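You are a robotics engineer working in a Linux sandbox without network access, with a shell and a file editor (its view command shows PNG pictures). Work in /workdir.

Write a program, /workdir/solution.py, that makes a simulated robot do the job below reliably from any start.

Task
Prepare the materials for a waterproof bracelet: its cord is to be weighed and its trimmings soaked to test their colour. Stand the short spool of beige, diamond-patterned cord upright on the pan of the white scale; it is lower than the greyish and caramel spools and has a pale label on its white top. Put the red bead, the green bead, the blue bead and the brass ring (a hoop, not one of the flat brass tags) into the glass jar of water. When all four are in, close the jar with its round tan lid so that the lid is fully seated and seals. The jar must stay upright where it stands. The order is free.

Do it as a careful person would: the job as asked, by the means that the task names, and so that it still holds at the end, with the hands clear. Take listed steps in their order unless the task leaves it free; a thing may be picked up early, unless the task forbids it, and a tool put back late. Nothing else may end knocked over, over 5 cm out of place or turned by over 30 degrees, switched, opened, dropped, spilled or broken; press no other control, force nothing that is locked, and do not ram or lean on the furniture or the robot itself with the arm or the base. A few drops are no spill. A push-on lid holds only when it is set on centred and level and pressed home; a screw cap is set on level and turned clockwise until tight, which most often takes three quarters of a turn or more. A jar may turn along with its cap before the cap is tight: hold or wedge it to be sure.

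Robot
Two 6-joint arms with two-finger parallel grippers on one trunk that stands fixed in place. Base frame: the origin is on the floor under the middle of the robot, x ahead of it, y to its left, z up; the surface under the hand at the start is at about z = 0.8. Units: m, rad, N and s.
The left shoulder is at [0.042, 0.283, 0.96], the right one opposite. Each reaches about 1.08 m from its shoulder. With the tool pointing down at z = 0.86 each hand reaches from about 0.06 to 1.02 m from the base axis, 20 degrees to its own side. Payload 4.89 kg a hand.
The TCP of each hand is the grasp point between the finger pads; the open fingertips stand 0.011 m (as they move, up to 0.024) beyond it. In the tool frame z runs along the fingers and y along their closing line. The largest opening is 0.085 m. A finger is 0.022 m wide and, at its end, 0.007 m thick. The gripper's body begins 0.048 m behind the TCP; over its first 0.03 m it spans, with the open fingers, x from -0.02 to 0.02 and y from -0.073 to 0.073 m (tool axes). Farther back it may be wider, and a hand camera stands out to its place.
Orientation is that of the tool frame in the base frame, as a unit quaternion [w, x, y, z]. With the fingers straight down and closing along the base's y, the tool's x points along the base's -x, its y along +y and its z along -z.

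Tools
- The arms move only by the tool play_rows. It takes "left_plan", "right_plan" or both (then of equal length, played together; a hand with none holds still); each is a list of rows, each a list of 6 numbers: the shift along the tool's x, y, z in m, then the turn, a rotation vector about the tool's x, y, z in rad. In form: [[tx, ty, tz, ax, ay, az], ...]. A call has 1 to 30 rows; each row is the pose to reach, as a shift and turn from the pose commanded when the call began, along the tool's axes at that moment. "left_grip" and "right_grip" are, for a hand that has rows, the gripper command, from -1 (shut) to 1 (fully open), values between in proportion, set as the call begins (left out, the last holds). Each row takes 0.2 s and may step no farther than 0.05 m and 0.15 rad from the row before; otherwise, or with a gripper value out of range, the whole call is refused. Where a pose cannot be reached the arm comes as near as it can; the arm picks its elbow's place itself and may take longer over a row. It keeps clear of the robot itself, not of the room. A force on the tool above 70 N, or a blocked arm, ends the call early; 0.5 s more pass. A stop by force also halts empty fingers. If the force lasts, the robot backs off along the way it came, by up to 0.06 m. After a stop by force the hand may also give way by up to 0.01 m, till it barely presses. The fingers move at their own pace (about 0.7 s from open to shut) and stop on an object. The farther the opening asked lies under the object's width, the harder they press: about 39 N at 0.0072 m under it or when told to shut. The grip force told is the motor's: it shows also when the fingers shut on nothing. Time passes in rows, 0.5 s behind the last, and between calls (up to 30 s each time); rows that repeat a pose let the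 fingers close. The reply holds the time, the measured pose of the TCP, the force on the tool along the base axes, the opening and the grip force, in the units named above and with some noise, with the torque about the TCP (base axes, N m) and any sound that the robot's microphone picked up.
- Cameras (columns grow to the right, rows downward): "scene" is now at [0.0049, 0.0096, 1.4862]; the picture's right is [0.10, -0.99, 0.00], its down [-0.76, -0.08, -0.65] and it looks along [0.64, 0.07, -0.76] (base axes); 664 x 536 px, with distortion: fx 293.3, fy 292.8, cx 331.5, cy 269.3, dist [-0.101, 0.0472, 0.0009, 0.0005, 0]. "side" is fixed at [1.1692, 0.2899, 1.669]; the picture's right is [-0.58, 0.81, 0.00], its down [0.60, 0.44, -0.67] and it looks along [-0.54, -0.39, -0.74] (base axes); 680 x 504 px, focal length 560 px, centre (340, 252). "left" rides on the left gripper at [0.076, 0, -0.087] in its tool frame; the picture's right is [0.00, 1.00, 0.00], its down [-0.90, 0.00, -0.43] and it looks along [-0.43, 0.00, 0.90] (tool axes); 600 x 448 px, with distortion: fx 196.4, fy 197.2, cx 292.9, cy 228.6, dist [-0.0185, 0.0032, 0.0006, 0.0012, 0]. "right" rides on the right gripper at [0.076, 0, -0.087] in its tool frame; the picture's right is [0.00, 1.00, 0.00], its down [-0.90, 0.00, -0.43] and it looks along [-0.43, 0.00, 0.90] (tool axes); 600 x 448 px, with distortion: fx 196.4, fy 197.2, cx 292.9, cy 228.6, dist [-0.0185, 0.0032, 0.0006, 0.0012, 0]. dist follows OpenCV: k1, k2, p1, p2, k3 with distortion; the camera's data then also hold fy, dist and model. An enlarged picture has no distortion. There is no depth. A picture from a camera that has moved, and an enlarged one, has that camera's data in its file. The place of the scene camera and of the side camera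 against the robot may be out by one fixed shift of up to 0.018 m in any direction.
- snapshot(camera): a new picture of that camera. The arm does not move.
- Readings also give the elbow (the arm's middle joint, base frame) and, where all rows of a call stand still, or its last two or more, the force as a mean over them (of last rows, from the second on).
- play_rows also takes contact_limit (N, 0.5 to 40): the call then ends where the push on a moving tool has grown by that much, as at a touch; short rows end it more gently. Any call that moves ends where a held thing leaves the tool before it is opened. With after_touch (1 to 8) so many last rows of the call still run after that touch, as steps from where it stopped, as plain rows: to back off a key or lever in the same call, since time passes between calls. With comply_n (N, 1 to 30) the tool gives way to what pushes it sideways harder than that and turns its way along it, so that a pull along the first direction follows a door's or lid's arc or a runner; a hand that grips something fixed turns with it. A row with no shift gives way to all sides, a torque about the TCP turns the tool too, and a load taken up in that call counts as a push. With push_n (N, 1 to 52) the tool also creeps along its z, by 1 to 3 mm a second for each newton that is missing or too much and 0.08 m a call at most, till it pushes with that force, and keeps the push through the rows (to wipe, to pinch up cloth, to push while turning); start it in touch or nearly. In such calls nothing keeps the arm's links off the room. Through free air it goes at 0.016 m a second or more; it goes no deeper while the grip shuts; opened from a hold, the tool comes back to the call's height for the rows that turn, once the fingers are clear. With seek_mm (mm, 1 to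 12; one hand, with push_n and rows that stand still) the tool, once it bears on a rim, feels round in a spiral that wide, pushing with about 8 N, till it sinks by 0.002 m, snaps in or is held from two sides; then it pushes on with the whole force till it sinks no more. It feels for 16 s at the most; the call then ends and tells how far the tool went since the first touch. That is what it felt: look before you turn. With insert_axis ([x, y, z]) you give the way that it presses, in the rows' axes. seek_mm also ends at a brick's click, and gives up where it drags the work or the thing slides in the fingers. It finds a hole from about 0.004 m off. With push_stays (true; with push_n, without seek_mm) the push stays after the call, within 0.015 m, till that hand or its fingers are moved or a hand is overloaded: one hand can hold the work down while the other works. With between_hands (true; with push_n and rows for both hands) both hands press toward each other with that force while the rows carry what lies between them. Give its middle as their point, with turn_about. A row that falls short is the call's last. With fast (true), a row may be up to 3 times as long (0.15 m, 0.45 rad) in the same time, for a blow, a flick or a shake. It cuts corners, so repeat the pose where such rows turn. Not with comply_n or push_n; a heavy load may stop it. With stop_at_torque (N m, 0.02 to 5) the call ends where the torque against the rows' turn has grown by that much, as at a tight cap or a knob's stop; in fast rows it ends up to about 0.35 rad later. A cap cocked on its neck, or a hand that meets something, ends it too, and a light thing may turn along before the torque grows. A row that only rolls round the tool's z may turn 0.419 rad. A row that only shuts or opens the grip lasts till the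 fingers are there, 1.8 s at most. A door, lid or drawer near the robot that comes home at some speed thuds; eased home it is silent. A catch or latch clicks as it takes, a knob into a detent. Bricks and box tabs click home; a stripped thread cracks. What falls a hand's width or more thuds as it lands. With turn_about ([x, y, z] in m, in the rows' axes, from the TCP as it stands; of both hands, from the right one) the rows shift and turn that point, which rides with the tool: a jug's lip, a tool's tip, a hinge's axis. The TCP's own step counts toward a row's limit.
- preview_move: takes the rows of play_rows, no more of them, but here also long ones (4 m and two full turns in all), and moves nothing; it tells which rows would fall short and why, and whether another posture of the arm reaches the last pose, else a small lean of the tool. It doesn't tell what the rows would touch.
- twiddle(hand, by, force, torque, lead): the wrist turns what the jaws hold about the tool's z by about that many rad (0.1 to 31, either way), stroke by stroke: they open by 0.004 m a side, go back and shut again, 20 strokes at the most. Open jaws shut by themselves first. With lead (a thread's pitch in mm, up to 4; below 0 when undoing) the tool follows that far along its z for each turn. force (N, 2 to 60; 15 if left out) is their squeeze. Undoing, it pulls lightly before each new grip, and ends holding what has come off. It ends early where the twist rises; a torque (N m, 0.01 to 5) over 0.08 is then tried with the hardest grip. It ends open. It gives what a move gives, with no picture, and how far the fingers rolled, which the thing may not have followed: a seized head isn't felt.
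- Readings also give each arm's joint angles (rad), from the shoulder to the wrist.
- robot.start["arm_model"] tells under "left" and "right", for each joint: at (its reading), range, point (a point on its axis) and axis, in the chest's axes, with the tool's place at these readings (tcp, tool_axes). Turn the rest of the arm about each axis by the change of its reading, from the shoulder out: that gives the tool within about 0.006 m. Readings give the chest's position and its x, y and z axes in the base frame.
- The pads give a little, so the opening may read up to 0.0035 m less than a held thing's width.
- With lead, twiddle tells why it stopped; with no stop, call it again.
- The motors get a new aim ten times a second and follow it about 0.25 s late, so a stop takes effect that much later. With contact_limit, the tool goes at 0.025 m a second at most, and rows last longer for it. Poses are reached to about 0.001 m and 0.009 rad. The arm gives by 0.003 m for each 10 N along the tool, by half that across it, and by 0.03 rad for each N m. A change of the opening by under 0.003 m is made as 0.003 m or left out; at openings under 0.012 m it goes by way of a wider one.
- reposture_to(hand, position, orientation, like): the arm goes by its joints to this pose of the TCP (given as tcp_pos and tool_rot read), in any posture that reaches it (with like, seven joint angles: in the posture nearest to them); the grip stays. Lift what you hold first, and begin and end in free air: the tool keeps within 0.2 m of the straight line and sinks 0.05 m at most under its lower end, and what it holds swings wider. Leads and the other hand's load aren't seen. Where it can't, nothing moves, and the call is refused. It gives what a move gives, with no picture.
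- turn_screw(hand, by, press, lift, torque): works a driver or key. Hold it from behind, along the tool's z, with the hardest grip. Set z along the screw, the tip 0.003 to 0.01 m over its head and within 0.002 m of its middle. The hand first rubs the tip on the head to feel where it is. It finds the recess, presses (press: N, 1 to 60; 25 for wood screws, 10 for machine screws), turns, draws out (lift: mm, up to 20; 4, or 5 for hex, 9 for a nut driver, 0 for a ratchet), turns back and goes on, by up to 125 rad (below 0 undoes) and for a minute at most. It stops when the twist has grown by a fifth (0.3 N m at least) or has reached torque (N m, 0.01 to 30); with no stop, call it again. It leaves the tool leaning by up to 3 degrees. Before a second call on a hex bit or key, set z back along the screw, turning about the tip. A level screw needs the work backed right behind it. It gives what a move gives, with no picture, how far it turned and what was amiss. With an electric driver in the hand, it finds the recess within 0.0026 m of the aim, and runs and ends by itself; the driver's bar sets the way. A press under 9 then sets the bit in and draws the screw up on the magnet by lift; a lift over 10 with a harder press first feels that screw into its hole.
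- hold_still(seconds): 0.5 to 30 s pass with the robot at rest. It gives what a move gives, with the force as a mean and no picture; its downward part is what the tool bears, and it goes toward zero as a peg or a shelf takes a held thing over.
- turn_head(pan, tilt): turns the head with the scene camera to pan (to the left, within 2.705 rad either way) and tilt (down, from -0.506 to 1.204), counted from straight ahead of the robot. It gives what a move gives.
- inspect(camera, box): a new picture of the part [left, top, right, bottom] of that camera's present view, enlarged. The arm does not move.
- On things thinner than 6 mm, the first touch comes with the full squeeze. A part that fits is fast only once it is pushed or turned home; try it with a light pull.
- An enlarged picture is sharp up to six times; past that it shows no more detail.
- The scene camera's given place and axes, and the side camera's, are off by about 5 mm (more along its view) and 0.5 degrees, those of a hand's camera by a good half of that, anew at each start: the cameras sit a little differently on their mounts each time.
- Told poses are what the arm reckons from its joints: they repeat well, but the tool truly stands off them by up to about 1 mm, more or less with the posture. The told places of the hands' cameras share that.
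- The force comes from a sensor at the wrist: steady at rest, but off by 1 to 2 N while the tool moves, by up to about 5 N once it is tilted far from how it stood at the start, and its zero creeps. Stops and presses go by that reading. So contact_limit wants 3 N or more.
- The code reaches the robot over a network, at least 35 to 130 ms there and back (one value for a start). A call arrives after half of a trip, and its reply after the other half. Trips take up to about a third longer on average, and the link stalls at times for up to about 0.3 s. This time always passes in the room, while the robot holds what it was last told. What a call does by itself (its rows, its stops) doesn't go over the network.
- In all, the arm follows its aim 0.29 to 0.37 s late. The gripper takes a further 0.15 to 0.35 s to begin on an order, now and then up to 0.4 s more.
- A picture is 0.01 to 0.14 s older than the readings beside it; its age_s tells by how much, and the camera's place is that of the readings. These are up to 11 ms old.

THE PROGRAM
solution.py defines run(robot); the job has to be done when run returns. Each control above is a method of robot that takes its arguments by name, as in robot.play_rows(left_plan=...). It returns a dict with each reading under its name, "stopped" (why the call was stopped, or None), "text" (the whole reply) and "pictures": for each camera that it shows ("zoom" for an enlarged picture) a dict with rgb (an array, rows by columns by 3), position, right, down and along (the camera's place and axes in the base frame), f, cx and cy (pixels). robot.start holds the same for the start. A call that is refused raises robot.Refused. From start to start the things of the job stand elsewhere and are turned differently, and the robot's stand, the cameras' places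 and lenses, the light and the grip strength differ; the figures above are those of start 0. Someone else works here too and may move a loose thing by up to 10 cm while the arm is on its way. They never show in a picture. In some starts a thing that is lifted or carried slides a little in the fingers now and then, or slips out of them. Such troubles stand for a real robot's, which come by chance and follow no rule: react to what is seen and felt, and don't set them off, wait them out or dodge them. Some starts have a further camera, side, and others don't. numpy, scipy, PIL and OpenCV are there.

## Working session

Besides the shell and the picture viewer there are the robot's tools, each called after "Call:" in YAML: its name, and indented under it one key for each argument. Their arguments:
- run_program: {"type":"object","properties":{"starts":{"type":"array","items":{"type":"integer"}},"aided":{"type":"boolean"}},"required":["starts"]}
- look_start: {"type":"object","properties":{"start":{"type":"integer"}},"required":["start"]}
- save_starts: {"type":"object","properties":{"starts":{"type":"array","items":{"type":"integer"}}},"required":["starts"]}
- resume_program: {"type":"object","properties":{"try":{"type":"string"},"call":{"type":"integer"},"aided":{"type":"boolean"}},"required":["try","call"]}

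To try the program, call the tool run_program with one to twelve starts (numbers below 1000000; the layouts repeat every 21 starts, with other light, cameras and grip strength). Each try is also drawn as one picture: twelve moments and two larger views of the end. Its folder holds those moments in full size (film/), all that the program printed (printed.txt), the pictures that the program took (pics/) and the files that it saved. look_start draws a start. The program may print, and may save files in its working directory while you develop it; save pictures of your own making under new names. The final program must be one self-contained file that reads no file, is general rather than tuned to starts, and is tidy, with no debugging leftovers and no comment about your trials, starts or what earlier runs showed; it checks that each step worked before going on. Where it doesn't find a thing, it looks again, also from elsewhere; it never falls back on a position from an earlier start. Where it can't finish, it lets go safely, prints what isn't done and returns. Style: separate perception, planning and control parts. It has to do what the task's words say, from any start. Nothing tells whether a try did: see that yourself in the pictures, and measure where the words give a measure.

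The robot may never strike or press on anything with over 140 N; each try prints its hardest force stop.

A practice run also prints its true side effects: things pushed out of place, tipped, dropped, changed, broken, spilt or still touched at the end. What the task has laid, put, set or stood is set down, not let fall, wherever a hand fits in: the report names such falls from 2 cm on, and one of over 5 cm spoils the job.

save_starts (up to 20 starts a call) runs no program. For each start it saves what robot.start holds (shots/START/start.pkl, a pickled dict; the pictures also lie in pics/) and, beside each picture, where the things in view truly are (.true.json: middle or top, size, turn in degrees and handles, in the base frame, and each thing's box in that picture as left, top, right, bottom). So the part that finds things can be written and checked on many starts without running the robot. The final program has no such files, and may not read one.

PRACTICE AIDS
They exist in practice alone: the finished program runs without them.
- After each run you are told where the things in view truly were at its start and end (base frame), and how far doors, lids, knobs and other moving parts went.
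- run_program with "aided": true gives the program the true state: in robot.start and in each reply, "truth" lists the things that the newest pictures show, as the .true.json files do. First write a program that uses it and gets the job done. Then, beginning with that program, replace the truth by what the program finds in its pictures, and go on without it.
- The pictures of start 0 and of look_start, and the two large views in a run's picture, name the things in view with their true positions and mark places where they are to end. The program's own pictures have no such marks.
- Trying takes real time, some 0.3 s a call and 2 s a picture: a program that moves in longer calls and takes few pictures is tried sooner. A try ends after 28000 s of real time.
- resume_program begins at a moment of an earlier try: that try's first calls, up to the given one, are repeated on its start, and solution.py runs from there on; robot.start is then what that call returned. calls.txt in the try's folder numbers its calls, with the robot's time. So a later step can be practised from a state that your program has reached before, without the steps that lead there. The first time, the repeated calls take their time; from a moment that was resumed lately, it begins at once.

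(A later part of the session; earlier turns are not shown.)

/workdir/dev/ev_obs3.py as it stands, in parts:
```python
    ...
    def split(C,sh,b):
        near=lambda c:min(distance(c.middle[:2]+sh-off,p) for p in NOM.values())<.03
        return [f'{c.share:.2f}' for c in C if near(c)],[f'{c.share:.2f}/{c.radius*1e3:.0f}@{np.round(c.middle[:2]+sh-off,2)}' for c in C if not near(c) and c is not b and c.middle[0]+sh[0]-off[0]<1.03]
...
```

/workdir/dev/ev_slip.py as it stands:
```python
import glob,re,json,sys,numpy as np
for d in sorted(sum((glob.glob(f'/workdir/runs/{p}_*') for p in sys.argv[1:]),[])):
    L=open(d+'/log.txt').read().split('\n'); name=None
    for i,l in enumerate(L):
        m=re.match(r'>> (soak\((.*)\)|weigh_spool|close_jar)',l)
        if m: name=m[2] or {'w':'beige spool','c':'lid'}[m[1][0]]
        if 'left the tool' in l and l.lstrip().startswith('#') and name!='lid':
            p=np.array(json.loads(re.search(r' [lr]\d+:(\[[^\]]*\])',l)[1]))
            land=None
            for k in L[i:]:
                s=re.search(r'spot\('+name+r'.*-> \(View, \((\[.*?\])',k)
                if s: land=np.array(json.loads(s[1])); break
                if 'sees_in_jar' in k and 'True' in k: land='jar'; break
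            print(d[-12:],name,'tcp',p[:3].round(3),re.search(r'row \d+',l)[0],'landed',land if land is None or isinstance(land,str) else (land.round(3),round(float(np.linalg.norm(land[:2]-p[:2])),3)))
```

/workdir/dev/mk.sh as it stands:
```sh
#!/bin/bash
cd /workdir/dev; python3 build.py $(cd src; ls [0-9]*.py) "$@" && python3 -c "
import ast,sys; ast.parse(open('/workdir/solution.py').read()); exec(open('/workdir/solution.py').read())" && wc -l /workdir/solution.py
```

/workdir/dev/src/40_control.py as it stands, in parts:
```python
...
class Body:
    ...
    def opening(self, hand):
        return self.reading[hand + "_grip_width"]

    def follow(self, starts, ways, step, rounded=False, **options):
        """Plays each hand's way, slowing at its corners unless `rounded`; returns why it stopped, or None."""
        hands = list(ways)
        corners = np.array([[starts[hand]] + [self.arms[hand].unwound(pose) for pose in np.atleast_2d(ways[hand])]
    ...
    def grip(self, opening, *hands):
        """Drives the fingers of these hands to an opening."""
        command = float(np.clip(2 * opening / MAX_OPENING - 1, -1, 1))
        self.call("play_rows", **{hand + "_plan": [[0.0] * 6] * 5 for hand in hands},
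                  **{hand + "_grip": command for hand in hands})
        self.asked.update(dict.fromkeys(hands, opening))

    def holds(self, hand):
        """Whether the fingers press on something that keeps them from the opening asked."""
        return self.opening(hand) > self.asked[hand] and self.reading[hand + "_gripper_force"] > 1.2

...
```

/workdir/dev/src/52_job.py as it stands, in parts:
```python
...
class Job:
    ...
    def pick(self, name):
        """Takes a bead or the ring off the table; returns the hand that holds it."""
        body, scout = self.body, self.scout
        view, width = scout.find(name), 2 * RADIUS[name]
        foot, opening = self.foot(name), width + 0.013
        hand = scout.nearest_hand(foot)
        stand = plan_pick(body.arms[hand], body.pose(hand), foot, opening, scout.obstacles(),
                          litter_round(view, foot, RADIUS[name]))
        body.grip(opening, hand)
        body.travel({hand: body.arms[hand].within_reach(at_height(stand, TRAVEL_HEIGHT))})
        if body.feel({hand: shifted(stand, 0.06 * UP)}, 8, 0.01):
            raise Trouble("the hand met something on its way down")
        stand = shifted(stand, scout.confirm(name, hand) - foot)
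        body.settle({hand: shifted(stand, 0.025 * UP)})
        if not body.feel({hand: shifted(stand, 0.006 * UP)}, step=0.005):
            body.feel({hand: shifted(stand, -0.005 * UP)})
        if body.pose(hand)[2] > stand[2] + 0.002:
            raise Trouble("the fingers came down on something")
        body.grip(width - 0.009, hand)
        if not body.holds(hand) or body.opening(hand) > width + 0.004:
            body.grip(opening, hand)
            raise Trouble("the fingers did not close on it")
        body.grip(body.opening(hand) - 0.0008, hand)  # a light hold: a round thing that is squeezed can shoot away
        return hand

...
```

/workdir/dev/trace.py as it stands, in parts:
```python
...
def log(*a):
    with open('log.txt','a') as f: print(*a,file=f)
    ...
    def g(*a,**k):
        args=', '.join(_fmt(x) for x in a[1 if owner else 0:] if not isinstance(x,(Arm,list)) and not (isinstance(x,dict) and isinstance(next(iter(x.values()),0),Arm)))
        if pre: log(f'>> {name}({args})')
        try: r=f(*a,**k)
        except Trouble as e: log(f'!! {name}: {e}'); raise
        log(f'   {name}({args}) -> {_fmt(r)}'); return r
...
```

```bash
cd /workdir; cat > dev/ev_hold.py <<'E'
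import glob,re,sys,collections
for d in sorted(sum((glob.glob(f'/workdir/runs/{p}_*') for p in sys.argv[1:]),[])):
    L=open(d+'/log.txt').read().split('\n'); print(d[-12:])
    for i,l in enumerate(L):
        if l.startswith('   plan_release'):
            hand=re.search(r'(left|right)_grip',L[i-1])[1][0]
            seq=[]
            for k in L[i-2:i+14]:
                if k.lstrip().startswith('#') and ' play' in k:
                    if len(seq)>2 and '_grip=' in k: break
                    m=re.search(r' '+hand+r'\d+:\S+ F\S+ w([\d.]+) g([-\d.]+)',k)
                    if m: seq.append(f'{float(m[1])*1000:.1f}/{m[2]}'+('!' if 'left the tool' in k else ''))
                elif k.startswith('!!'): seq.append('<<'+k[9:30])
            print('   ',' '.join(seq))
E
python3 dev/ev_hold.py 039
```

```text
039_start231
    29.2/28.1 29.2/2.9 29.2/2.4 29.2/2.6 29.2/2.8 29.2/2.3 29.2/2.7 29.2/3.0
    19.7/33.3 19.7/3.1 19.7/3.4 19.7/3.3 19.7/2.6 19.7/2.8 19.7/3.1 19.7/3.3 19.7/3.3
    19.7/34.3 19.7/1.4 19.7/0.8 19.7/1.4 19.7/0.7
    19.7/26.3 19.7/2.7 19.7/2.2 19.7/2.9 19.7/2.6 19.7/2.9 19.7/2.9 19.7/2.6 19.7/3.0 19.7/2.7
    19.7/33.4 19.7/2.0 19.7/2.1 19.7/1.6 19.7/2.3 19.7/1.8 19.7/2.2
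039_start232
    30.0/37.7 30.0/3.0 30.0/3.3 30.0/3.2 30.0/3.7 30.0/3.2 30.0/3.3 30.0/3.1
    19.6/33.2 19.6/3.0 19.6/2.9 19.6/1.9 19.6/2.2 19.6/2.2 19.6/2.4 19.6/2.4 19.6/2.3
    19.6/43.5 19.6/3.6 19.6/3.1 19.6/3.4 19.6/3.1 19.6/3.4 19.6/3.5 19.6/3.3 19.6/3.6
    19.6/33.1 19.6/3.3 19.6/2.5 19.6/2.7 19.6/3.0 19.6/3.1 19.6/2.7
039_start233
    29.6/28.4 29.9/3.1 29.9/2.8 29.9/2.7 29.9/2.6 29.9/2.3 29.9/1.5 29.9/2.5
    19.7/27.4 19.7/3.3 19.7/3.2 19.7/3.4 19.7/2.9 19.7/3.0 19.7/3.3 19.7/3.3
    19.7/34.8 19.7/2.9 19.7/3.2 19.7/3.2 19.7/2.9 19.7/2.8 19.7/2.6 19.7/3.1
    19.7/34.8 19.7/2.2 19.7/1.7 19.7/1.7 19.7/2.0 19.7/1.7 19.7/1.2 19.7/1.7
039_start234
    29.6/27.0 29.6/1.2 29.6/1.0 29.6/1.1 29.6/0.9 29.6/1.4 29.6/1.6
    29.6/32.8 29.6/0.8 29.6/0.7 29.6/0.7 29.6/1.0 29.6/1.0 29.6/0.7
    29.6/32.3 29.6/0.0 29.6/0.4 29.6/0.7 29.6/0.3 29.6/0.9 29.6/0.3
    29.6/32.4 29.6/0.2 29.6/0.1 29.6/0.4 29.6/0.5 29.6/0.2 29.6/0.9
    29.6/31.9 29.6/0.4 29.6/0.5 29.6/0.2 29.6/0.2 29.6/0.2 29.6/0.1
    29.3/32.5 29.3/2.2 29.3/1.9 29.3/2.2 29.3/2.8 29.3/2.3 29.3/2.4 29.3/2.4
    19.7/26.0 19.7/1.0 19.7/0.4 19.7/0.5 19.7/1.3 19.7/0.9
    19.7/25.8 19.7/3.0 19.7/2.0 19.7/2.0 19.7/2.6 19.7/2.6 19.7/2.4 19.7/2.2
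    19.7/26.1 19.7/1.9 28.4/0.0! 18.8/0.0 18.8/0.1
    19.7/26.3 19.7/1.5 19.7/1.1 19.7/1.5 19.7/1.3
    19.7/25.8 19.7/3.1 19.7/2.1 19.7/3.2 19.7/2.7 19.7/2.8 19.7/3.1 19.7/2.8 19.7/2.7
    19.7/26.1 19.7/2.8 19.7/3.2 19.7/3.1 19.7/2.9 19.7/3.0 19.7/2.8 19.7/2.6 19.7/2.3
039_start235
    30.0/23.9 30.0/2.3 30.0/3.2 30.0/2.3 30.0/2.2 30.0/2.6 30.0/2.4 30.0/2.7
    19.6/21.6 19.6/2.2 19.6/3.0 19.6/2.9 19.6/2.5 19.6/2.7 19.6/3.1 19.6/2.4 19.6/2.7
    19.6/27.5 19.6/0.9 19.6/0.8 19.6/0.8 19.6/1.0
    19.6/22.8 19.6/3.0 19.6/2.5 19.6/3.4 19.6/2.8 19.6/2.6 19.6/2.4 19.6/2.2 19.6/2.0
    19.6/27.7 19.6/1.3 19.6/1.2 19.6/1.3 19.6/1.0 19.6/1.1
    19.6/22.6 19.6/1.8 19.6/1.9 19.6/1.8 19.6/2.4 19.6/2.4 19.6/1.7 19.6/2.1 19.6/1.7
039_start236
    30.0/21.1 30.0/2.6 30.0/2.4 30.0/1.8 30.0/2.5 30.0/2.7 30.0/2.4 30.0/2.2
    19.5/18.9 19.5/2.2 19.5/1.3 19.5/2.3 19.5/2.8 19.5/2.2 19.5/2.0 19.5/1.9
    19.5/19.1 19.5/1.8 19.5/0.9 19.5/0.8 19.5/2.1
    19.5/18.6 19.5/2.0 19.5/2.6 19.5/2.1 19.5/1.8 19.5/1.7 19.5/2.3
    19.5/17.6 19.5/0.7 19.5/0.8 19.5/0.2 19.5/1.4 19.5/0.7
    19.5/18.6 19.5/2.3 19.5/2.0 19.5/1.9 19.5/2.0 19.5/2.3 19.5/2.6 19.5/2.1
```

```bash
cd /workdir; n=$(grep -n "!! soak: stopped" runs/039_start234/log.txt | head -1 | cut -d: -f1); sed -n "$((n-32)),$((n+4))p" runs/039_start234/log.txt | cut -c1-190 | grep -v picture; python3 dev/ev_slip.py 021 024 025 029 030 031 032 039; echo; grep -h -A1 "grip=" runs/039_*/log.txt | python3 -c "
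import sys,re,collections
D=collections.Counter()
for l in sys.stdin:
    m=re.search(r'(left|right)_grip=(-?[\d.]+)',l)
    if m and m[2] in('-0.22','-0.39'):
        w=re.search(r' '+m[1][0]+r'\d+:\S+ F\S+ w([\d.]+)',l)
        D[round((float(w[1])-{'-0.22':.033,'-0.39':.026}[m[2]])*1000,1)]+=1
print(sorted(D.items()))"
```

```text
   spot(green bead, left, [0.4809, 0.3142, 0.8], 0.1200) -> (View, ([0.4768, 0.3186, 0.8], 0.0000))
   spot(green bead, left, [0.4768, 0.3186, 0.8], 0.0300) -> (View, ([0.4764, 0.3186, 0.8], 0.0000))
   plan_pick([0.5552, 0.3137, 0.99, 0.002, -0.002, -0.0], [0.4764, 0.3186, 0.8], 0.0330) -> [0.4764, 0.3186, 0.8234, 0.0, 0.0, 0.0]
      #554 t=1051.5 play left_grip=-0.22 l5:[0.5552,0.3139,0.99,0.002,-0.002,-0.0] F[0.5,0.1,0.3] w0.0331 g0.1 
      #555 t=1053.3 play  l6:[0.4767,0.3191,0.9907,0.002,-0.002,-0.0] F[0.9,-0.1,0.9] w0.0336 g0.0 
      #556 t=1058.4 play contact_limit=8.00 l13:[0.4766,0.3193,0.8834,0.002,-0.002,-0.0] F[0.6,0.4,0.7] w0.0331 g0.1 
   spot(green bead, left, [0.4764, 0.3186, 0.8], 0.0300) -> (View, ([0.4767, 0.3186, 0.8], 0.0000))
      #558 t=1060.1 play  l5:[0.4766,0.318,0.849,-0.008,-0.002,0.0] F[0.3,0.1,1.2] w0.0331 g0.0 
      #559 t=1060.9 play  l1:[0.477,0.3191,0.848,0.002,-0.002,-0.0] F[0.2,-0.3,0.6] w0.0336 g0.1 
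      #560 t=1062.8 play contact_limit=3.00 l6:[0.4766,0.319,0.8294,0.002,-0.002,-0.0] F[0.5,0.1,0.7] w0.0331 g0.1 
      #561 t=1064.4 play contact_limit=3.00 l6:[0.4768,0.3191,0.8229,0.002,-0.002,-0.0] F[0.8,-0.1,1.6] w0.0331 g0.0 stopped in row 5 (left hand): the force on the tool changed by as much as
      #562 t=1066.5 play left_grip=-0.74 l5:[0.4766,0.3189,0.824,0.002,-0.002,-0.0] F[0.0,0.2,3.9] w0.0197 g26.1 
      #563 t=1068.8 play left_grip=-0.56 l5:[0.4762,0.3189,0.824,0.002,0.0,0.0] F[0.1,-0.1,4.5] w0.0197 g1.9 
   plan_release([0.4762, 0.3189, 0.824, 0.002, 0.0, 0.0], [0.7284, -0.1339, 0.8], 0.0260) -> [0.7284, -0.1339, 0.903, 0.0, 0.0, 0.0]
   plan_low_leg([0.4762, 0.3189, 0.824, 0.002, 0.0, 0.0], [0.7284, -0.1339, 0.8], 0.0260) -> ([0.4762, 0.3189, 0.864, 0.002, 0.0, 0.0], [0.6676, -0.0246, 0.864, 0.002, 0.0, 0.0])
      #564 t=1070.2 play  l5:[0.4755,0.3187,0.8618,0.002,0.002,0.0] F[0.5,0.0,-0.1] w0.0284 g0.0 stopped in row 5 (left hand): the held thing left the tool; the commanded pose is now the mea
      #565 t=1074.2 play  l17:[0.4801,0.5798,1.1702,0.002,0.002,0.0] F[0.3,-0.2,0.4] w0.0188 g0.0 
      #566 t=1078.7 play  r19:[0.8037,-0.1334,0.9889,-0.002,0.002,-0.0] F[-0.3,-0.9,-0.2] w0.0351 g0.0 
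   spot(jar, right, [0.7284, -0.1339, 0.8], 0.1200) -> (View, ([0.7292, -0.1347, 0.8], 0.0000))
   spot(jar, right, [0.7292, -0.1347, 0.8], 0.0300) -> (View, ([0.7295, -0.1346, 0.8], 0.0000))
   sees_in_jar(green bead) -> False
      #569 t=1083.4 play  r19:[0.4818,-0.581,1.1718,-0.0,-0.004,0.0] F[0.0,0.1,-0.5] w0.0351 g0.1 
      #570 t=1086.6 play  l13:[0.5516,0.3189,0.9898,0.002,0.002,0.002] F[0.3,0.2,0.7] w0.0188 g0.1 
   spot(green bead, left, [0.4764, 0.3186, 0.8], 0.1200) -> (View, ([0.4745, 0.3141, 0.8], 0.0000))
   spot(green bead, left, [0.4745, 0.3141, 0.8], 0.0300) -> (View, ([0.4742, 0.3142, 0.8], 0.0000))
!! soak: stopped in row 5 (left hand): the held thing left the tool; the commanded pose is now the measured one
      #573 t=1090.1 play  l13:[0.4815,0.5805,1.17,-0.006,-0.002,-0.004] F[0.3,0.0,0.5] w0.0188 g0.0 
      #574 t=1094.5 play  r19:[0.8047,-0.1339,0.9906,-0.0,0.002,0.002] F[-0.2,-0.4,-0.8] w0.0351 g0.0 
   spot(jar, right, [0.7295, -0.1346, 0.8], 0.1200) -> (View, ([0.7291, -0.1344, 0.8], 0.0000))
021_start105 brass ring tcp [ 0.801 -0.096  0.974] row 19 landed jar
021_start112 brass ring tcp [ 0.597 -0.044  0.828] row 5 landed (array([ 0.593, -0.045,  0.8  ]), 0.004)
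021_start113 beige spool tcp [0.83  0.027 0.932] row 13 landed (array([0.853, 0.06 , 0.8  ]), 0.041)
024_start115 brass ring tcp [0.527 0.16  0.904] row 11 landed jar
024_start120 red bead tcp [0.476 0.069 0.99 ] row 10 landed (array([0.423, 0.063, 0.8  ]), 0.053)
024_start121 green bead tcp [0.447 0.386 0.944] row 5 landed (array([0.511, 0.385, 0.8  ]), 0.065)
024_start122 brass ring tcp [ 0.78  -0.121  0.949] row 4 landed jar
024_start123 beige spool tcp [ 0.821 -0.192  0.933] row 16 landed (array([ 0.929, -0.052,  0.844]), 0.177)
024_start123 beige spool tcp [ 0.869 -0.194  0.955] row 7 landed (array([ 0.853, -0.2  ,  0.8  ]), 0.017)
025_start117 brass ring tcp [0.748 0.124 0.989] row 15 landed (array([0.687, 0.089, 0.8  ]), 0.07)
025_start117 brass ring tcp [0.7   0.094 0.99 ] row 9 landed (array([ 0.652, -0.016,  0.8  ]), 0.12)
025_start117 brass ring tcp [0.896 0.139 0.969] row 20 landed jar
025_start117 beige spool tcp [0.939 0.25  0.933] row 8 landed (array([0.962, 0.253, 0.8  ]), 0.023)
029_start152 brass ring tcp [0.395 0.056 0.93 ] row 5 landed (array([0.394, 0.137, 0.8  ]), 0.081)
029_start155 brass ring tcp [0.514 0.096 0.99 ] row 13 landed jar
029_start159 brass ring tcp [0.885 0.142 0.98 ] row 21 landed jar
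030_start154 green bead tcp [0.633 0.254 0.865] row 19 landed (array([0.663, 0.218, 0.8  ]), 0.046)
030_start165 blue bead tcp [ 0.677 -0.012  0.865] row 3 landed (array([0.811, 0.059, 0.8  ]), 0.152)
/031_start35 brass ring tcp [ 0.57  -0.09   0.987] row 12 landed jar
/031_start35 blue bead tcp [0.511 0.221 0.865] row 5 landed None
/032_start10 brass ring tcp [ 0.378 -0.097  0.864] row 6 landed (array([ 0.375, -0.086,  0.8  ]), 0.011)
/032_start10 brass ring tcp [ 0.404 -0.039  0.864] row 6 landed (array([ 0.419, -0.038,  0.8  ]), 0.015)
039_start234 green bead tcp [0.476 0.319 0.862] row 5 landed (array([0.474, 0.314, 0.8  ]), 0.005)

[(-1.0, 1), (-0.7, 1), (-0.5, 3), (-0.2, 5), (-0.1, 2), (0.1, 4), (0.2, 1), (0.3, 3), (0.4, 10), (0.5, 16), (0.6, 5)]
```

```bash
cd /workdir; python3 - <<'E'
p='/workdir/dev/src/52_job.py'
s=open(p).read()
s=s.replace("        body.grip(body.opening(hand) - 0.0008, hand)  # a light hold: a round thing that is squeezed can shoot away\n","        body.ease_grip(hand)\n")
s=s.replace("        if not body.holds(hand) or body.opening(hand) > width + 0.004:\n","        if not -0.006 < body.opening(hand) - width < 0.004:\n")
open(p,'w').write(s)
p='/workdir/dev/src/40_control.py'
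s=open(p).read()
s=s.replace('''        return self.reading[hand + "_grip_width"]
''','''        return self.reading[hand + "_grip_width"]

    def grip_force(self, hand):
        return self.reading[hand + "_gripper_force"]
''')
s=s.replace('''    def holds(self, hand):
''','''    def ease_grip(self, hand):
        """Eases a firm grip to the lightest that is clearly felt, since a round thing that is squeezed can shoot away."""
        firm, width = self.asked[hand], self.opening(hand)
        for under in (0.0009, 0.0011, 0.0013, 0.002):
            self.grip(width - under, hand)
            if self.grip_force(hand) > 1.9:
                break
            self.grip(firm, hand)

    def holds(self, hand):
''')
s=s.replace('''self.reading[hand + "_gripper_force"] > 1.2''','''self.grip_force(hand) > 0.6''')
s=s.replace('''"""Eases a firm grip to the lightest that is clearly felt, since a round thing that is squeezed can shoot away."""''','''"""Eases a firm grip to the lightest that is clearly felt: a round thing that is squeezed can shoot away."""''')
open(p,'w').write(s)
E
dev/mk.sh /workdir/dev/trace.py; awk 'length>120' dev/src/*.py
```

```text
1540 /workdir/solution.py
```

Call:
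run_program:
  starts: [237,238,239,240,241,242,243,244]

```text
start 237: the program ran to its end; ended at 501 s after 260 calls; force stops 0; side effects: none; picture: runs/040_start237/film.png
truly, at the start (base frame, m): beige diamond cord spool middle [0.887, 0.14, 0.843], turned -82.0 degrees; scale pan top [0.828, -0.225, 0.844], turned -90.0 degrees; red bead middle [0.405, 0.05, 0.808], turned 55.0 degrees; glass storage jar middle [0.649, 0.101, 0.857], turned -116.0 degrees; green bead middle [0.556, 0.467, 0.808], turned -14.0 degrees; blue bead middle [0.487, 0.102, 0.808], turned -154.0 degrees; brass lead ring middle [0.484, 0.021, 0.802], turned 134.0 degrees; white cord spool middle [0.747, 0.416, 0.856], turned -90.0 degrees; pink camouflage cord spool middle [0.728, 0.268, 0.859], turned -63.0 degrees; scale's ON key middle [0.713, -0.235, 0.838], slid to -0.0 (shut 0.0, open 0.004); scale's ZERO key middle [0.713, -0.263, 0.838], slid to -0.0 (shut 0.0, open 0.004); lid middle [0.55, -0.13, 0.813], turned -90.0 degrees; scale's gram and metre key middle [0.713, -0.291, 0.838], slid to -0.0 (shut 0.0, open 0.004); fuchsia cord spool middle [0.891, 0.451, 0.843], turned -52.0 degrees; pink camouflage cord end middle [0.784, 0.272, 0.804]; scale pan middle [0.828, -0.225, 0.841], slid to -0.0 (shut -0.002, open 0.008)
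truly, at the end (base frame, m): beige diamond cord spool middle [0.83, -0.224, 0.887], turned -101.0 degrees; scale pan top [0.828, -0.225, 0.844], turned -90.0 degrees; red bead middle [0.673, 0.079, 0.815], turned -7.0 degrees; glass storage jar middle [0.648, 0.101, 0.857], turned -116.0 degrees; green bead middle [0.684, 0.097, 0.815], turned -144.0 degrees; blue bead middle [0.656, 0.128, 0.813], turned 7.0 degrees; brass lead ring middle [0.649, 0.101, 0.807], turned 135.0 degrees; press lever middle [0.83, -0.755, 1.07], turned to -0.0 degrees (shut 0.0, open 72.0); sealer's switch middle [0.732, -0.504, 0.858], slid to 0.0 (shut 0.0, open 0.016); press ram middle [0.795, -0.72, 0.93], slid to 0.0 (shut -0.001, open 0.024); sealer's wire guard middle [0.797, -0.475, 0.882], turned to -0.0 degrees (shut 0.0, open 105.0); white cord spool middle [0.747, 0.416, 0.856], turned -90.0 degrees
truly, parts that move: scale's ON key slides from 0 (shut) to 4 (open) mm: -0 at the start, -0 to -0 on the way, -0 at the end; scale's ZERO key slides from 0 (shut) to 4 (open) mm: -0 at the start, -0 to -0 on the way, -0 at the end; scale's gram and metre key slides from 0 (shut) to 4 (open) mm: -0 at the start, -0 to -0 on the way, -0 at the end; scale pan slides from -2 (shut) to 8 (open) mm: -0 at the start, -0 to 0.4 on the way, 0.4 at the end; press lever turns from 0 (shut) to 72 (open) degrees: -0 at the start, -0 to -0 on the way, -0 at the end; sealer's switch slides from 0 (shut) to 16 (open) mm: 0 at the start, 0 to 0 on the way, 0 at the end; press ram slides from -1 (shut) to 24 (open) mm: 0 at the start, 0 to 0 on the way, 0 at the end; sealer's wire guard turns from 0 (shut) to 105 (open) degrees: -0 at the start, -0 to -0 on the way, -0 at the end
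All done.

start 238: the program ran to its end; ended at 530 s after 266 calls; force stops 0; side effects: none; picture: runs/040_start238/film.png
truly, at the start (base frame, m): beige diamond cord spool middle [0.94, 0.165, 0.843], turned 79.0 degrees; scale pan top [0.879, -0.225, 0.844], turned -90.0 degrees; red bead middle [0.501, 0.212, 0.808], turned -127.0 degrees; glass storage jar middle [0.772, 0.05, 0.857], turned -69.0 degrees; green bead middle [0.487, 0.463, 0.808], turned -41.0 degrees; blue bead middle [0.533, 0.171, 0.808], turned -165.0 degrees; brass lead ring middle [0.596, -0.043, 0.802], turned -125.0 degrees; lid middle [0.6, -0.13, 0.813], turned -90.0 degrees; pink camouflage cord spool middle [0.778, 0.268, 0.859], turned -63.0 degrees
truly, at the end (base frame, m): beige diamond cord spool middle [0.879, -0.224, 0.887], turned 60.0 degrees; scale pan top [0.878, -0.225, 0.844], turned -90.0 degrees; red bead middle [0.784, 0.067, 0.815], turned -133.0 degrees; glass storage jar middle [0.772, 0.05, 0.857], turned -69.0 degrees; green bead middle [0.765, 0.069, 0.815], turned -84.0 degrees; blue bead middle [0.773, 0.047, 0.815], turned -102.0 degrees; brass lead ring middle [0.774, 0.048, 0.807], turned -126.0 degrees; sealer's switch middle [0.782, -0.504, 0.858], slid to 0.0 (shut 0.0, open 0.016); press lever middle [0.88, -0.755, 1.07], turned to -0.0 degrees (shut 0.0, open 72.0)
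truly, parts that move: sealer's switch slides from 0 (shut) to 16 (open) mm: 0 at the start, 0 to 0 on the way, 0 at the end; press lever turns from 0 (shut) to 72 (open) degrees: -0 at the start, -0 to -0 on the way, -0 at the end; scale's ON key slides from 0 (shut) to 4 (open) mm: -0 at the start, -0 to -0 on the way, -0 at the end; scale's ZERO key slides from 0 (shut) to 4 (open) mm: -0 at the start, -0 to -0 on the way, -0 at the end; scale's gram and metre key slides from 0 (shut) to 4 (open) mm: -0 at the start, -0 to -0 on the way, -0 at the end; scale pan slides from -2 (shut) to 8 (open) mm: -0 at the start, -0 to 0.4 on the way, 0.4 at the end; sealer's wire guard turns from 0 (shut) to 105 (open) degrees: -0 at the start, -0 to -0 on the way, -0 at the end; jig's thumb screw turns from 0 (shut) to 90 (open) degrees: 0 at the start, 0 to 0 on the way, 0 at the end
green bead in the jar: stopped in row 3 (left hand): the held thing left the tool; the commanded pose is now the measured one
All done.

start 239: the program ran to its end; ended at 550 s after 253 calls; force stops 0; side effects: none; picture: runs/040_start239/film.png
truly, at the start (base frame, m): beige diamond cord spool middle [0.869, 0.179, 0.845], turned -77.0 degrees; scale pan top [0.828, -0.225, 0.844], turned -90.0 degrees; red bead middle [0.476, 0.471, 0.808], turned 127.0 degrees; glass storage jar middle [0.584, -0.001, 0.857], turned -93.0 degrees; green bead middle [0.554, 0.459, 0.808], turned 151.0 degrees; blue bead middle [0.504, 0.229, 0.808], turned -113.0 degrees; brass lead ring middle [0.419, 0.225, 0.802], turned -104.0 degrees; white cord spool middle [0.747, 0.416, 0.856], turned -90.0 degrees; pink camouflage cord spool middle [0.728, 0.268, 0.859], turned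 -63.0 degrees; lid middle [0.55, -0.13, 0.813], turned -90.0 degrees
truly, at the end (base frame, m): beige diamond cord spool middle [0.831, -0.225, 0.887], turned -69.0 degrees; scale pan top [0.828, -0.225, 0.844], turned -90.0 degrees; red bead middle [0.57, 0.022, 0.813], turned -125.0 degrees; glass storage jar middle [0.584, -0.001, 0.857], turned -93.0 degrees; green bead middle [0.587, 0.035, 0.813], turned 157.0 degrees; blue bead middle [0.608, 0.011, 0.815], turned -104.0 degrees; brass lead ring middle [0.584, 0.003, 0.807], turned -105.0 degrees; press lever middle [0.83, -0.755, 1.07], turned to -0.0 degrees (shut 0.0, open 72.0); sealer's switch middle [0.732, -0.504, 0.858], slid to 0.0 (shut 0.0, open 0.016); press ram middle [0.795, -0.72, 0.93], slid to 0.0 (shut -0.001, open 0.024); sealer's wire guard middle [0.797, -0.475, 0.882], turned to -0.0 degrees (shut 0.0, open 105.0); white cord spool middle [0.747, 0.416, 0.856], turned -90.0 degrees
truly, parts that move: press lever turns from 0 (shut) to 72 (open) degrees: -0 at the start, -0 to -0 on the way, -0 at the end; sealer's switch slides from 0 (shut) to 16 (open) mm: 0 at the start, 0 to 0 on the way, 0 at the end; press ram slides from -1 (shut) to 24 (open) mm: 0 at the start, 0 to 0 on the way, 0 at the end; sealer's wire guard turns from 0 (shut) to 105 (open) degrees: -0 at the start, -0 to -0 on the way, -0 at the end; scale's ON key slides from 0 (shut) to 4 (open) mm: -0 at the start, -0 to -0 on the way, -0 at the end; scale's ZERO key slides from 0 (shut) to 4 (open) mm: -0 at the start, -0 to -0 on the way, -0 at the end; scale's gram and metre key slides from 0 (shut) to 4 (open) mm: -0 at the start, -0 to -0 on the way, -0 at the end; scale pan slides from -2 (shut) to 8 (open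) mm: -0 at the start, -0 to 0.4 on the way, 0.4 at the end
All done.

start 240: the program ran to its end; ended at 496 s after 237 calls; force stops 0; side effects: none; picture: runs/040_start240/film.png
truly, at the start (base frame, m): beige diamond cord spool middle [0.871, 0.209, 0.843], turned -81.0 degrees; scale pan top [0.828, -0.225, 0.844], turned -90.0 degrees; red bead middle [0.425, 0.321, 0.808], turned 91.0 degrees; glass storage jar middle [0.672, 0.098, 0.857], turned -92.0 degrees; green bead middle [0.482, 0.171, 0.808], turned -179.0 degrees; blue bead middle [0.584, 0.193, 0.808], turned 128.0 degrees; brass lead ring middle [0.491, -0.222, 0.802], turned -16.0 degrees; lid middle [0.55, -0.13, 0.813], turned -90.0 degrees; scale's ON key middle [0.713, -0.235, 0.838], slid to -0.0 (shut 0.0, open 0.004); scale's ZERO key middle [0.713, -0.263, 0.838], slid to -0.0 (shut 0.0, open 0.004); scale's gram and metre key middle [0.713, -0.291, 0.838], slid to -0.0 (shut 0.0, open 0.004); cord scale middle [0.795, -0.225, 0.815], turned -90.0 degrees; scale pan middle [0.828, -0.225, 0.841], slid to -0.0 (shut -0.002, open 0.008); sealer's wire guard middle [0.797, -0.475, 0.882], turned to -0.0 degrees (shut 0.0, open 105.0); sealer's switch middle [0.732, -0.504, 0.858], slid to 0.0 (shut 0.0, open 0.016); pink camouflage cord spool middle [0.728, 0.268, 0.859], turned -63.0 degrees
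truly, at the end (base frame, m): beige diamond cord spool middle [0.831, -0.222, 0.887], turned -160.0 degrees; scale pan top [0.828, -0.225, 0.844], turned -90.0 degrees; red bead middle [0.675, 0.123, 0.815], turned -108.0 degrees; glass storage jar middle [0.672, 0.098, 0.857], turned -92.0 degrees; green bead middle [0.668, 0.09, 0.817], turned -164.0 degrees; blue bead middle [0.681, 0.105, 0.817], turned 177.0 degrees; brass lead ring middle [0.672, 0.097, 0.807], turned -19.0 degrees; press lever middle [0.83, -0.755, 1.07], turned to -0.0 degrees (shut 0.0, open 72.0); sealer's switch middle [0.732, -0.504, 0.858], slid to 0.0 (shut 0.0, open 0.016); press ram middle [0.795, -0.72, 0.93], slid to 0.0 (shut -0.001, open 0.024); sealer's wire guard middle [0.797, -0.475, 0.882], turned to -0.0 degrees (shut 0.0, open 105.0); white cord spool middle [0.747, 0.416, 0.856], turned -90.0 degrees
truly, parts that move: scale's ON key slides from 0 (shut) to 4 (open) mm: -0 at the start, -0 to -0 on the way, -0 at the end; scale's ZERO key slides from 0 (shut) to 4 (open) mm: -0 at the start, -0 to -0 on the way, -0 at the end; scale's gram and metre key slides from 0 (shut) to 4 (open) mm: -0 at the start, -0 to -0 on the way, -0 at the end; scale pan slides from -2 (shut) to 8 (open) mm: -0 at the start, -0 to 0.6 on the way, 0.4 at the end; sealer's wire guard turns from 0 (shut) to 105 (open) degrees: -0 at the start, -0 to -0 on the way, -0 at the end; sealer's switch slides from 0 (shut) to 16 (open) mm: 0 at the start, 0 to 0 on the way, 0 at the end; press lever turns from 0 (shut) to 72 (open) degrees: -0 at the start, -0 to -0 on the way, -0 at the end; press ram slides from -1 (shut) to 24 (open) mm: 0 at the start, 0 to 0 on the way, 0 at the end
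All done.

start 241: the program ran to its end; ended at 493 s after 253 calls; force stops 0; side effects: none; picture: runs/040_start241/film.png
truly, at the start (base frame, m): beige diamond cord spool middle [0.822, 0.093, 0.843], turned -174.0 degrees; scale pan top [0.779, -0.275, 0.844], turned -90.0 degrees; red bead middle [0.337, -0.001, 0.808], turned 14.0 degrees; glass storage jar middle [0.527, 0.16, 0.857], turned -130.0 degrees; green bead middle [0.371, 0.227, 0.808], turned -168.0 degrees; blue bead middle [0.373, 0.155, 0.808], turned -106.0 degrees; brass lead ring middle [0.345, -0.156, 0.802], turned -83.0 degrees; lid middle [0.5, -0.18, 0.813], turned -90.0 degrees; pink camouflage cord spool middle [0.678, 0.218, 0.859], turned -63.0 degrees; scale's ON key middle [0.663, -0.285, 0.838], slid to -0.0 (shut 0.0, open 0.004); scale's ZERO key middle [0.663, -0.313, 0.838], slid to -0.0 (shut 0.0, open 0.004); scale's gram and metre key middle [0.663, -0.341, 0.838], slid to -0.0 (shut 0.0, open 0.004); white cord spool middle [0.697, 0.366, 0.856], turned -90.0 degrees; cord scale middle [0.745, -0.275, 0.815], turned -90.0 degrees; scale pan middle [0.779, -0.275, 0.841], slid to -0.0 (shut -0.002, open 0.008); pink camouflage cord end middle [0.734, 0.222, 0.804]
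truly, at the end (base frame, m): beige diamond cord spool middle [0.779, -0.274, 0.887], turned -176.0 degrees; scale pan top [0.779, -0.275, 0.844], turned -90.0 degrees; red bead middle [0.497, 0.148, 0.815], turned 171.0 degrees; glass storage jar middle [0.527, 0.16, 0.857], turned -130.0 degrees; green bead middle [0.513, 0.127, 0.815], turned 34.0 degrees; blue bead middle [0.551, 0.187, 0.813], turned -114.0 degrees; brass lead ring middle [0.531, 0.159, 0.807], turned -78.0 degrees; sealer's switch middle [0.682, -0.554, 0.858], slid to 0.0 (shut 0.0, open 0.016); press lever middle [0.78, -0.805, 1.07], turned to -0.0 degrees (shut 0.0, open 72.0); sealer's wire guard middle [0.748, -0.525, 0.882], turned to -0.0 degrees (shut 0.0, open 105.0); press ram middle [0.745, -0.77, 0.93], slid to 0.0 (shut -0.001, open 0.024); white cord spool middle [0.697, 0.366, 0.856], turned -90.0 degrees; scale's gram and metre key middle [0.663, -0.341, 0.838], slid to -0.0 (shut 0.0, open 0.004)
truly, parts that move: scale's ON key slides from 0 (shut) to 4 (open) mm: -0 at the start, -0 to -0 on the way, -0 at the end; scale's ZERO key slides from 0 (shut) to 4 (open) mm: -0 at the start, -0 to -0 on the way, -0 at the end; scale's gram and metre key slides from 0 (shut) to 4 (open) mm: -0 at the start, -0 to -0 on the way, -0 at the end; scale pan slides from -2 (shut) to 8 (open) mm: -0 at the start, -0 to 0.5 on the way, 0.4 at the end; sealer's switch slides from 0 (shut) to 16 (open) mm: 0 at the start, 0 to 0 on the way, 0 at the end; press lever turns from 0 (shut) to 72 (open) degrees: -0 at the start, -0 to -0 on the way, -0 at the end; sealer's wire guard turns from 0 (shut) to 105 (open) degrees: -0 at the start, -0 to -0 on the way, -0 at the end; press ram slides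 from -1 (shut) to 24 (open) mm: 0 at the start, 0 to 0 on the way, 0 at the end
All done.

start 242: the program ran to its end; ended at 520 s after 261 calls; force stops 0; side effects: none; picture: runs/040_start242/film.png
truly, at the start (base frame, m): beige diamond cord spool middle [0.871, 0.209, 0.843], turned -81.0 degrees; scale pan top [0.828, -0.225, 0.844], turned -90.0 degrees; red bead middle [0.433, 0.063, 0.808], turned -151.0 degrees; glass storage jar middle [0.609, 0.113, 0.857], turned -70.0 degrees; green bead middle [0.381, 0.368, 0.808], turned -81.0 degrees; blue bead middle [0.587, -0.051, 0.808], turned -107.0 degrees; brass lead ring middle [0.637, -0.061, 0.802], turned 146.0 degrees; pink camouflage cord spool middle [0.728, 0.268, 0.859], turned -63.0 degrees; white cord spool middle [0.747, 0.416, 0.856], turned -90.0 degrees; pink camouflage cord end middle [0.784, 0.272, 0.804]; lid middle [0.55, -0.13, 0.813], turned -90.0 degrees; scale's ON key middle [0.713, -0.235, 0.838], slid to -0.0 (shut 0.0, open 0.004); scale's ZERO key middle [0.713, -0.263, 0.838], slid to -0.0 (shut 0.0, open 0.004); scale's gram and metre key middle [0.713, -0.291, 0.838], slid to -0.0 (shut 0.0, open 0.004)
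truly, at the end (base frame, m): beige diamond cord spool middle [0.83, -0.226, 0.887], turned -161.0 degrees; scale pan top [0.828, -0.225, 0.844], turned -90.0 degrees; red bead middle [0.623, 0.126, 0.815], turned -133.0 degrees; glass storage jar middle [0.609, 0.113, 0.857], turned -70.0 degrees; green bead middle [0.605, 0.147, 0.813], turned -69.0 degrees; blue bead middle [0.61, 0.109, 0.815], turned -94.0 degrees; brass lead ring middle [0.61, 0.112, 0.807], turned 149.0 degrees; press lever middle [0.83, -0.755, 1.07], turned to -0.0 degrees (shut 0.0, open 72.0); sealer's switch middle [0.732, -0.504, 0.858], slid to 0.0 (shut 0.0, open 0.016); press ram middle [0.795, -0.72, 0.93], slid to 0.0 (shut -0.001, open 0.024); sealer's wire guard middle [0.797, -0.475, 0.882], turned to -0.0 degrees (shut 0.0, open 105.0); white cord spool middle [0.747, 0.416, 0.856], turned -90.0 degrees
truly, parts that move: scale's ON key slides from 0 (shut) to 4 (open) mm: -0 at the start, -0 to -0 on the way, -0 at the end; scale's ZERO key slides from 0 (shut) to 4 (open) mm: -0 at the start, -0 to -0 on the way, -0 at the end; scale's gram and metre key slides from 0 (shut) to 4 (open) mm: -0 at the start, -0 to -0 on the way, -0 at the end; press lever turns from 0 (shut) to 72 (open) degrees: -0 at the start, -0 to -0 on the way, -0 at the end; sealer's switch slides from 0 (shut) to 16 (open) mm: 0 at the start, 0 to 0 on the way, 0 at the end; press ram slides from -1 (shut) to 24 (open) mm: 0 at the start, 0 to 0 on the way, 0 at the end; sealer's wire guard turns from 0 (shut) to 105 (open) degrees: -0 at the start, -0 to -0 on the way, -0 at the end; scale pan slides from -2 (shut) to 8 (open) mm: -0 at the start, -0 to 0.5 on the way, 0.4 at the end
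All done.

start 243: the program ran to its end; ended at 576 s after 282 calls; force stops 0; side effects: none; picture: runs/040_start243/film.png
truly, at the start (base frame, m): beige diamond cord spool middle [0.971, 0.259, 0.843], turned -81.0 degrees; scale pan top [0.929, -0.175, 0.844], turned -90.0 degrees; red bead middle [0.785, 0.107, 0.808], turned 51.0 degrees; glass storage jar middle [0.896, 0.137, 0.857], turned 91.0 degrees; green bead middle [0.768, 0.488, 0.808], turned -50.0 degrees; blue bead middle [0.611, 0.185, 0.808], turned 159.0 degrees; brass lead ring middle [0.511, 0.093, 0.802], turned -53.0 degrees; lid middle [0.65, -0.08, 0.813], turned -90.0 degrees; scale's ON key middle [0.813, -0.185, 0.838], slid to -0.0 (shut 0.0, open 0.004); scale's ZERO key middle [0.813, -0.213, 0.838], slid to -0.0 (shut 0.0, open 0.004); scale's gram and metre key middle [0.813, -0.241, 0.838], slid to -0.0 (shut 0.0, open 0.004); pink camouflage cord spool middle [0.828, 0.318, 0.859], turned -63.0 degrees
truly, at the end (base frame, m): beige diamond cord spool middle [0.927, -0.173, 0.887], turned -131.0 degrees; scale pan top [0.929, -0.175, 0.844], turned -90.0 degrees; red bead middle [0.876, 0.154, 0.815], turned -19.0 degrees; glass storage jar middle [0.896, 0.137, 0.857], turned 91.0 degrees; green bead middle [0.906, 0.17, 0.815], turned 49.0 degrees; blue bead middle [0.905, 0.129, 0.817], turned 138.0 degrees; brass lead ring middle [0.897, 0.137, 0.807], turned -48.0 degrees
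truly, parts that move: scale's ON key slides from 0 (shut) to 4 (open) mm: -0 at the start, -0 to -0 on the way, -0 at the end; scale's ZERO key slides from 0 (shut) to 4 (open) mm: -0 at the start, -0 to -0 on the way, -0 at the end; scale's gram and metre key slides from 0 (shut) to 4 (open) mm: -0 at the start, -0 to -0 on the way, -0 at the end; scale pan slides from -2 (shut) to 8 (open) mm: -0 at the start, -0 to 0.4 on the way, 0.4 at the end; sealer's wire guard turns from 0 (shut) to 105 (open) degrees: -0 at the start, -0 to -0 on the way, -0 at the end; sealer's switch slides from 0 (shut) to 16 (open) mm: 0 at the start, 0 to 0 on the way, 0 at the end; jig's thumb screw turns from 0 (shut) to 90 (open) degrees: 0 at the start, 0 to 0 on the way, 0 at the end; jig's sliding post slides from 0 (shut) to 80 (open) mm: 0 at the start, 0 to 0 on the way, 0 at the end
green bead in the jar: the fingers did not close on it
All done.

start 244: the program ran to its end; ended at 519 s after 260 calls; force stops 0; side effects: none; picture: runs/040_start244/film.png
truly, at the start (base frame, m): beige diamond cord spool middle [0.921, 0.109, 0.843], turned -81.0 degrees; scale pan top [0.878, -0.325, 0.844], turned -90.0 degrees; red bead middle [0.493, 0.092, 0.808], turned 162.0 degrees; glass storage jar middle [0.821, -0.051, 0.857], turned -147.0 degrees; green bead middle [0.533, 0.181, 0.808], turned 69.0 degrees; blue bead middle [0.688, 0.034, 0.808], turned -163.0 degrees; brass lead ring middle [0.479, -0.125, 0.802], turned -168.0 degrees; lid middle [0.6, -0.23, 0.813], turned -90.0 degrees
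truly, at the end (base frame, m): beige diamond cord spool middle [0.881, -0.327, 0.887], turned -81.0 degrees; scale pan top [0.878, -0.325, 0.844], turned -90.0 degrees; red bead middle [0.829, -0.03, 0.815], turned -18.0 degrees; glass storage jar middle [0.821, -0.051, 0.857], turned -147.0 degrees; green bead middle [0.832, -0.078, 0.815], turned -39.0 degrees; blue bead middle [0.803, -0.077, 0.815], turned 117.0 degrees; brass lead ring middle [0.821, -0.051, 0.807], turned -166.0 degrees; sealer's switch middle [0.782, -0.604, 0.858], slid to 0.0 (shut 0.0, open 0.016)
truly, parts that move: sealer's switch slides from 0 (shut) to 16 (open) mm: 0 at the start, 0 to 0 on the way, 0 at the end; scale's ON key slides from 0 (shut) to 4 (open) mm: -0 at the start, -0 to -0 on the way, -0 at the end; scale's ZERO key slides from 0 (shut) to 4 (open) mm: -0 at the start, -0 to -0 on the way, -0 at the end; scale's gram and metre key slides from 0 (shut) to 4 (open) mm: -0 at the start, -0 to -0 on the way, -0 at the end; scale pan slides from -2 (shut) to 8 (open) mm: -0 at the start, -0 to 0.5 on the way, 0.4 at the end; sealer's wire guard turns from 0 (shut) to 105 (open) degrees: -0 at the start, -0 to -0 on the way, -0 at the end; jig's thumb screw turns from 0 (shut) to 90 (open) degrees: 0 at the start, 0 to 0 on the way, 0 at the end; jig's sliding post slides from 0 (shut) to 80 (open) mm: 0 at the start, 0 to 0 on the way, 0 at the end
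All done.
```

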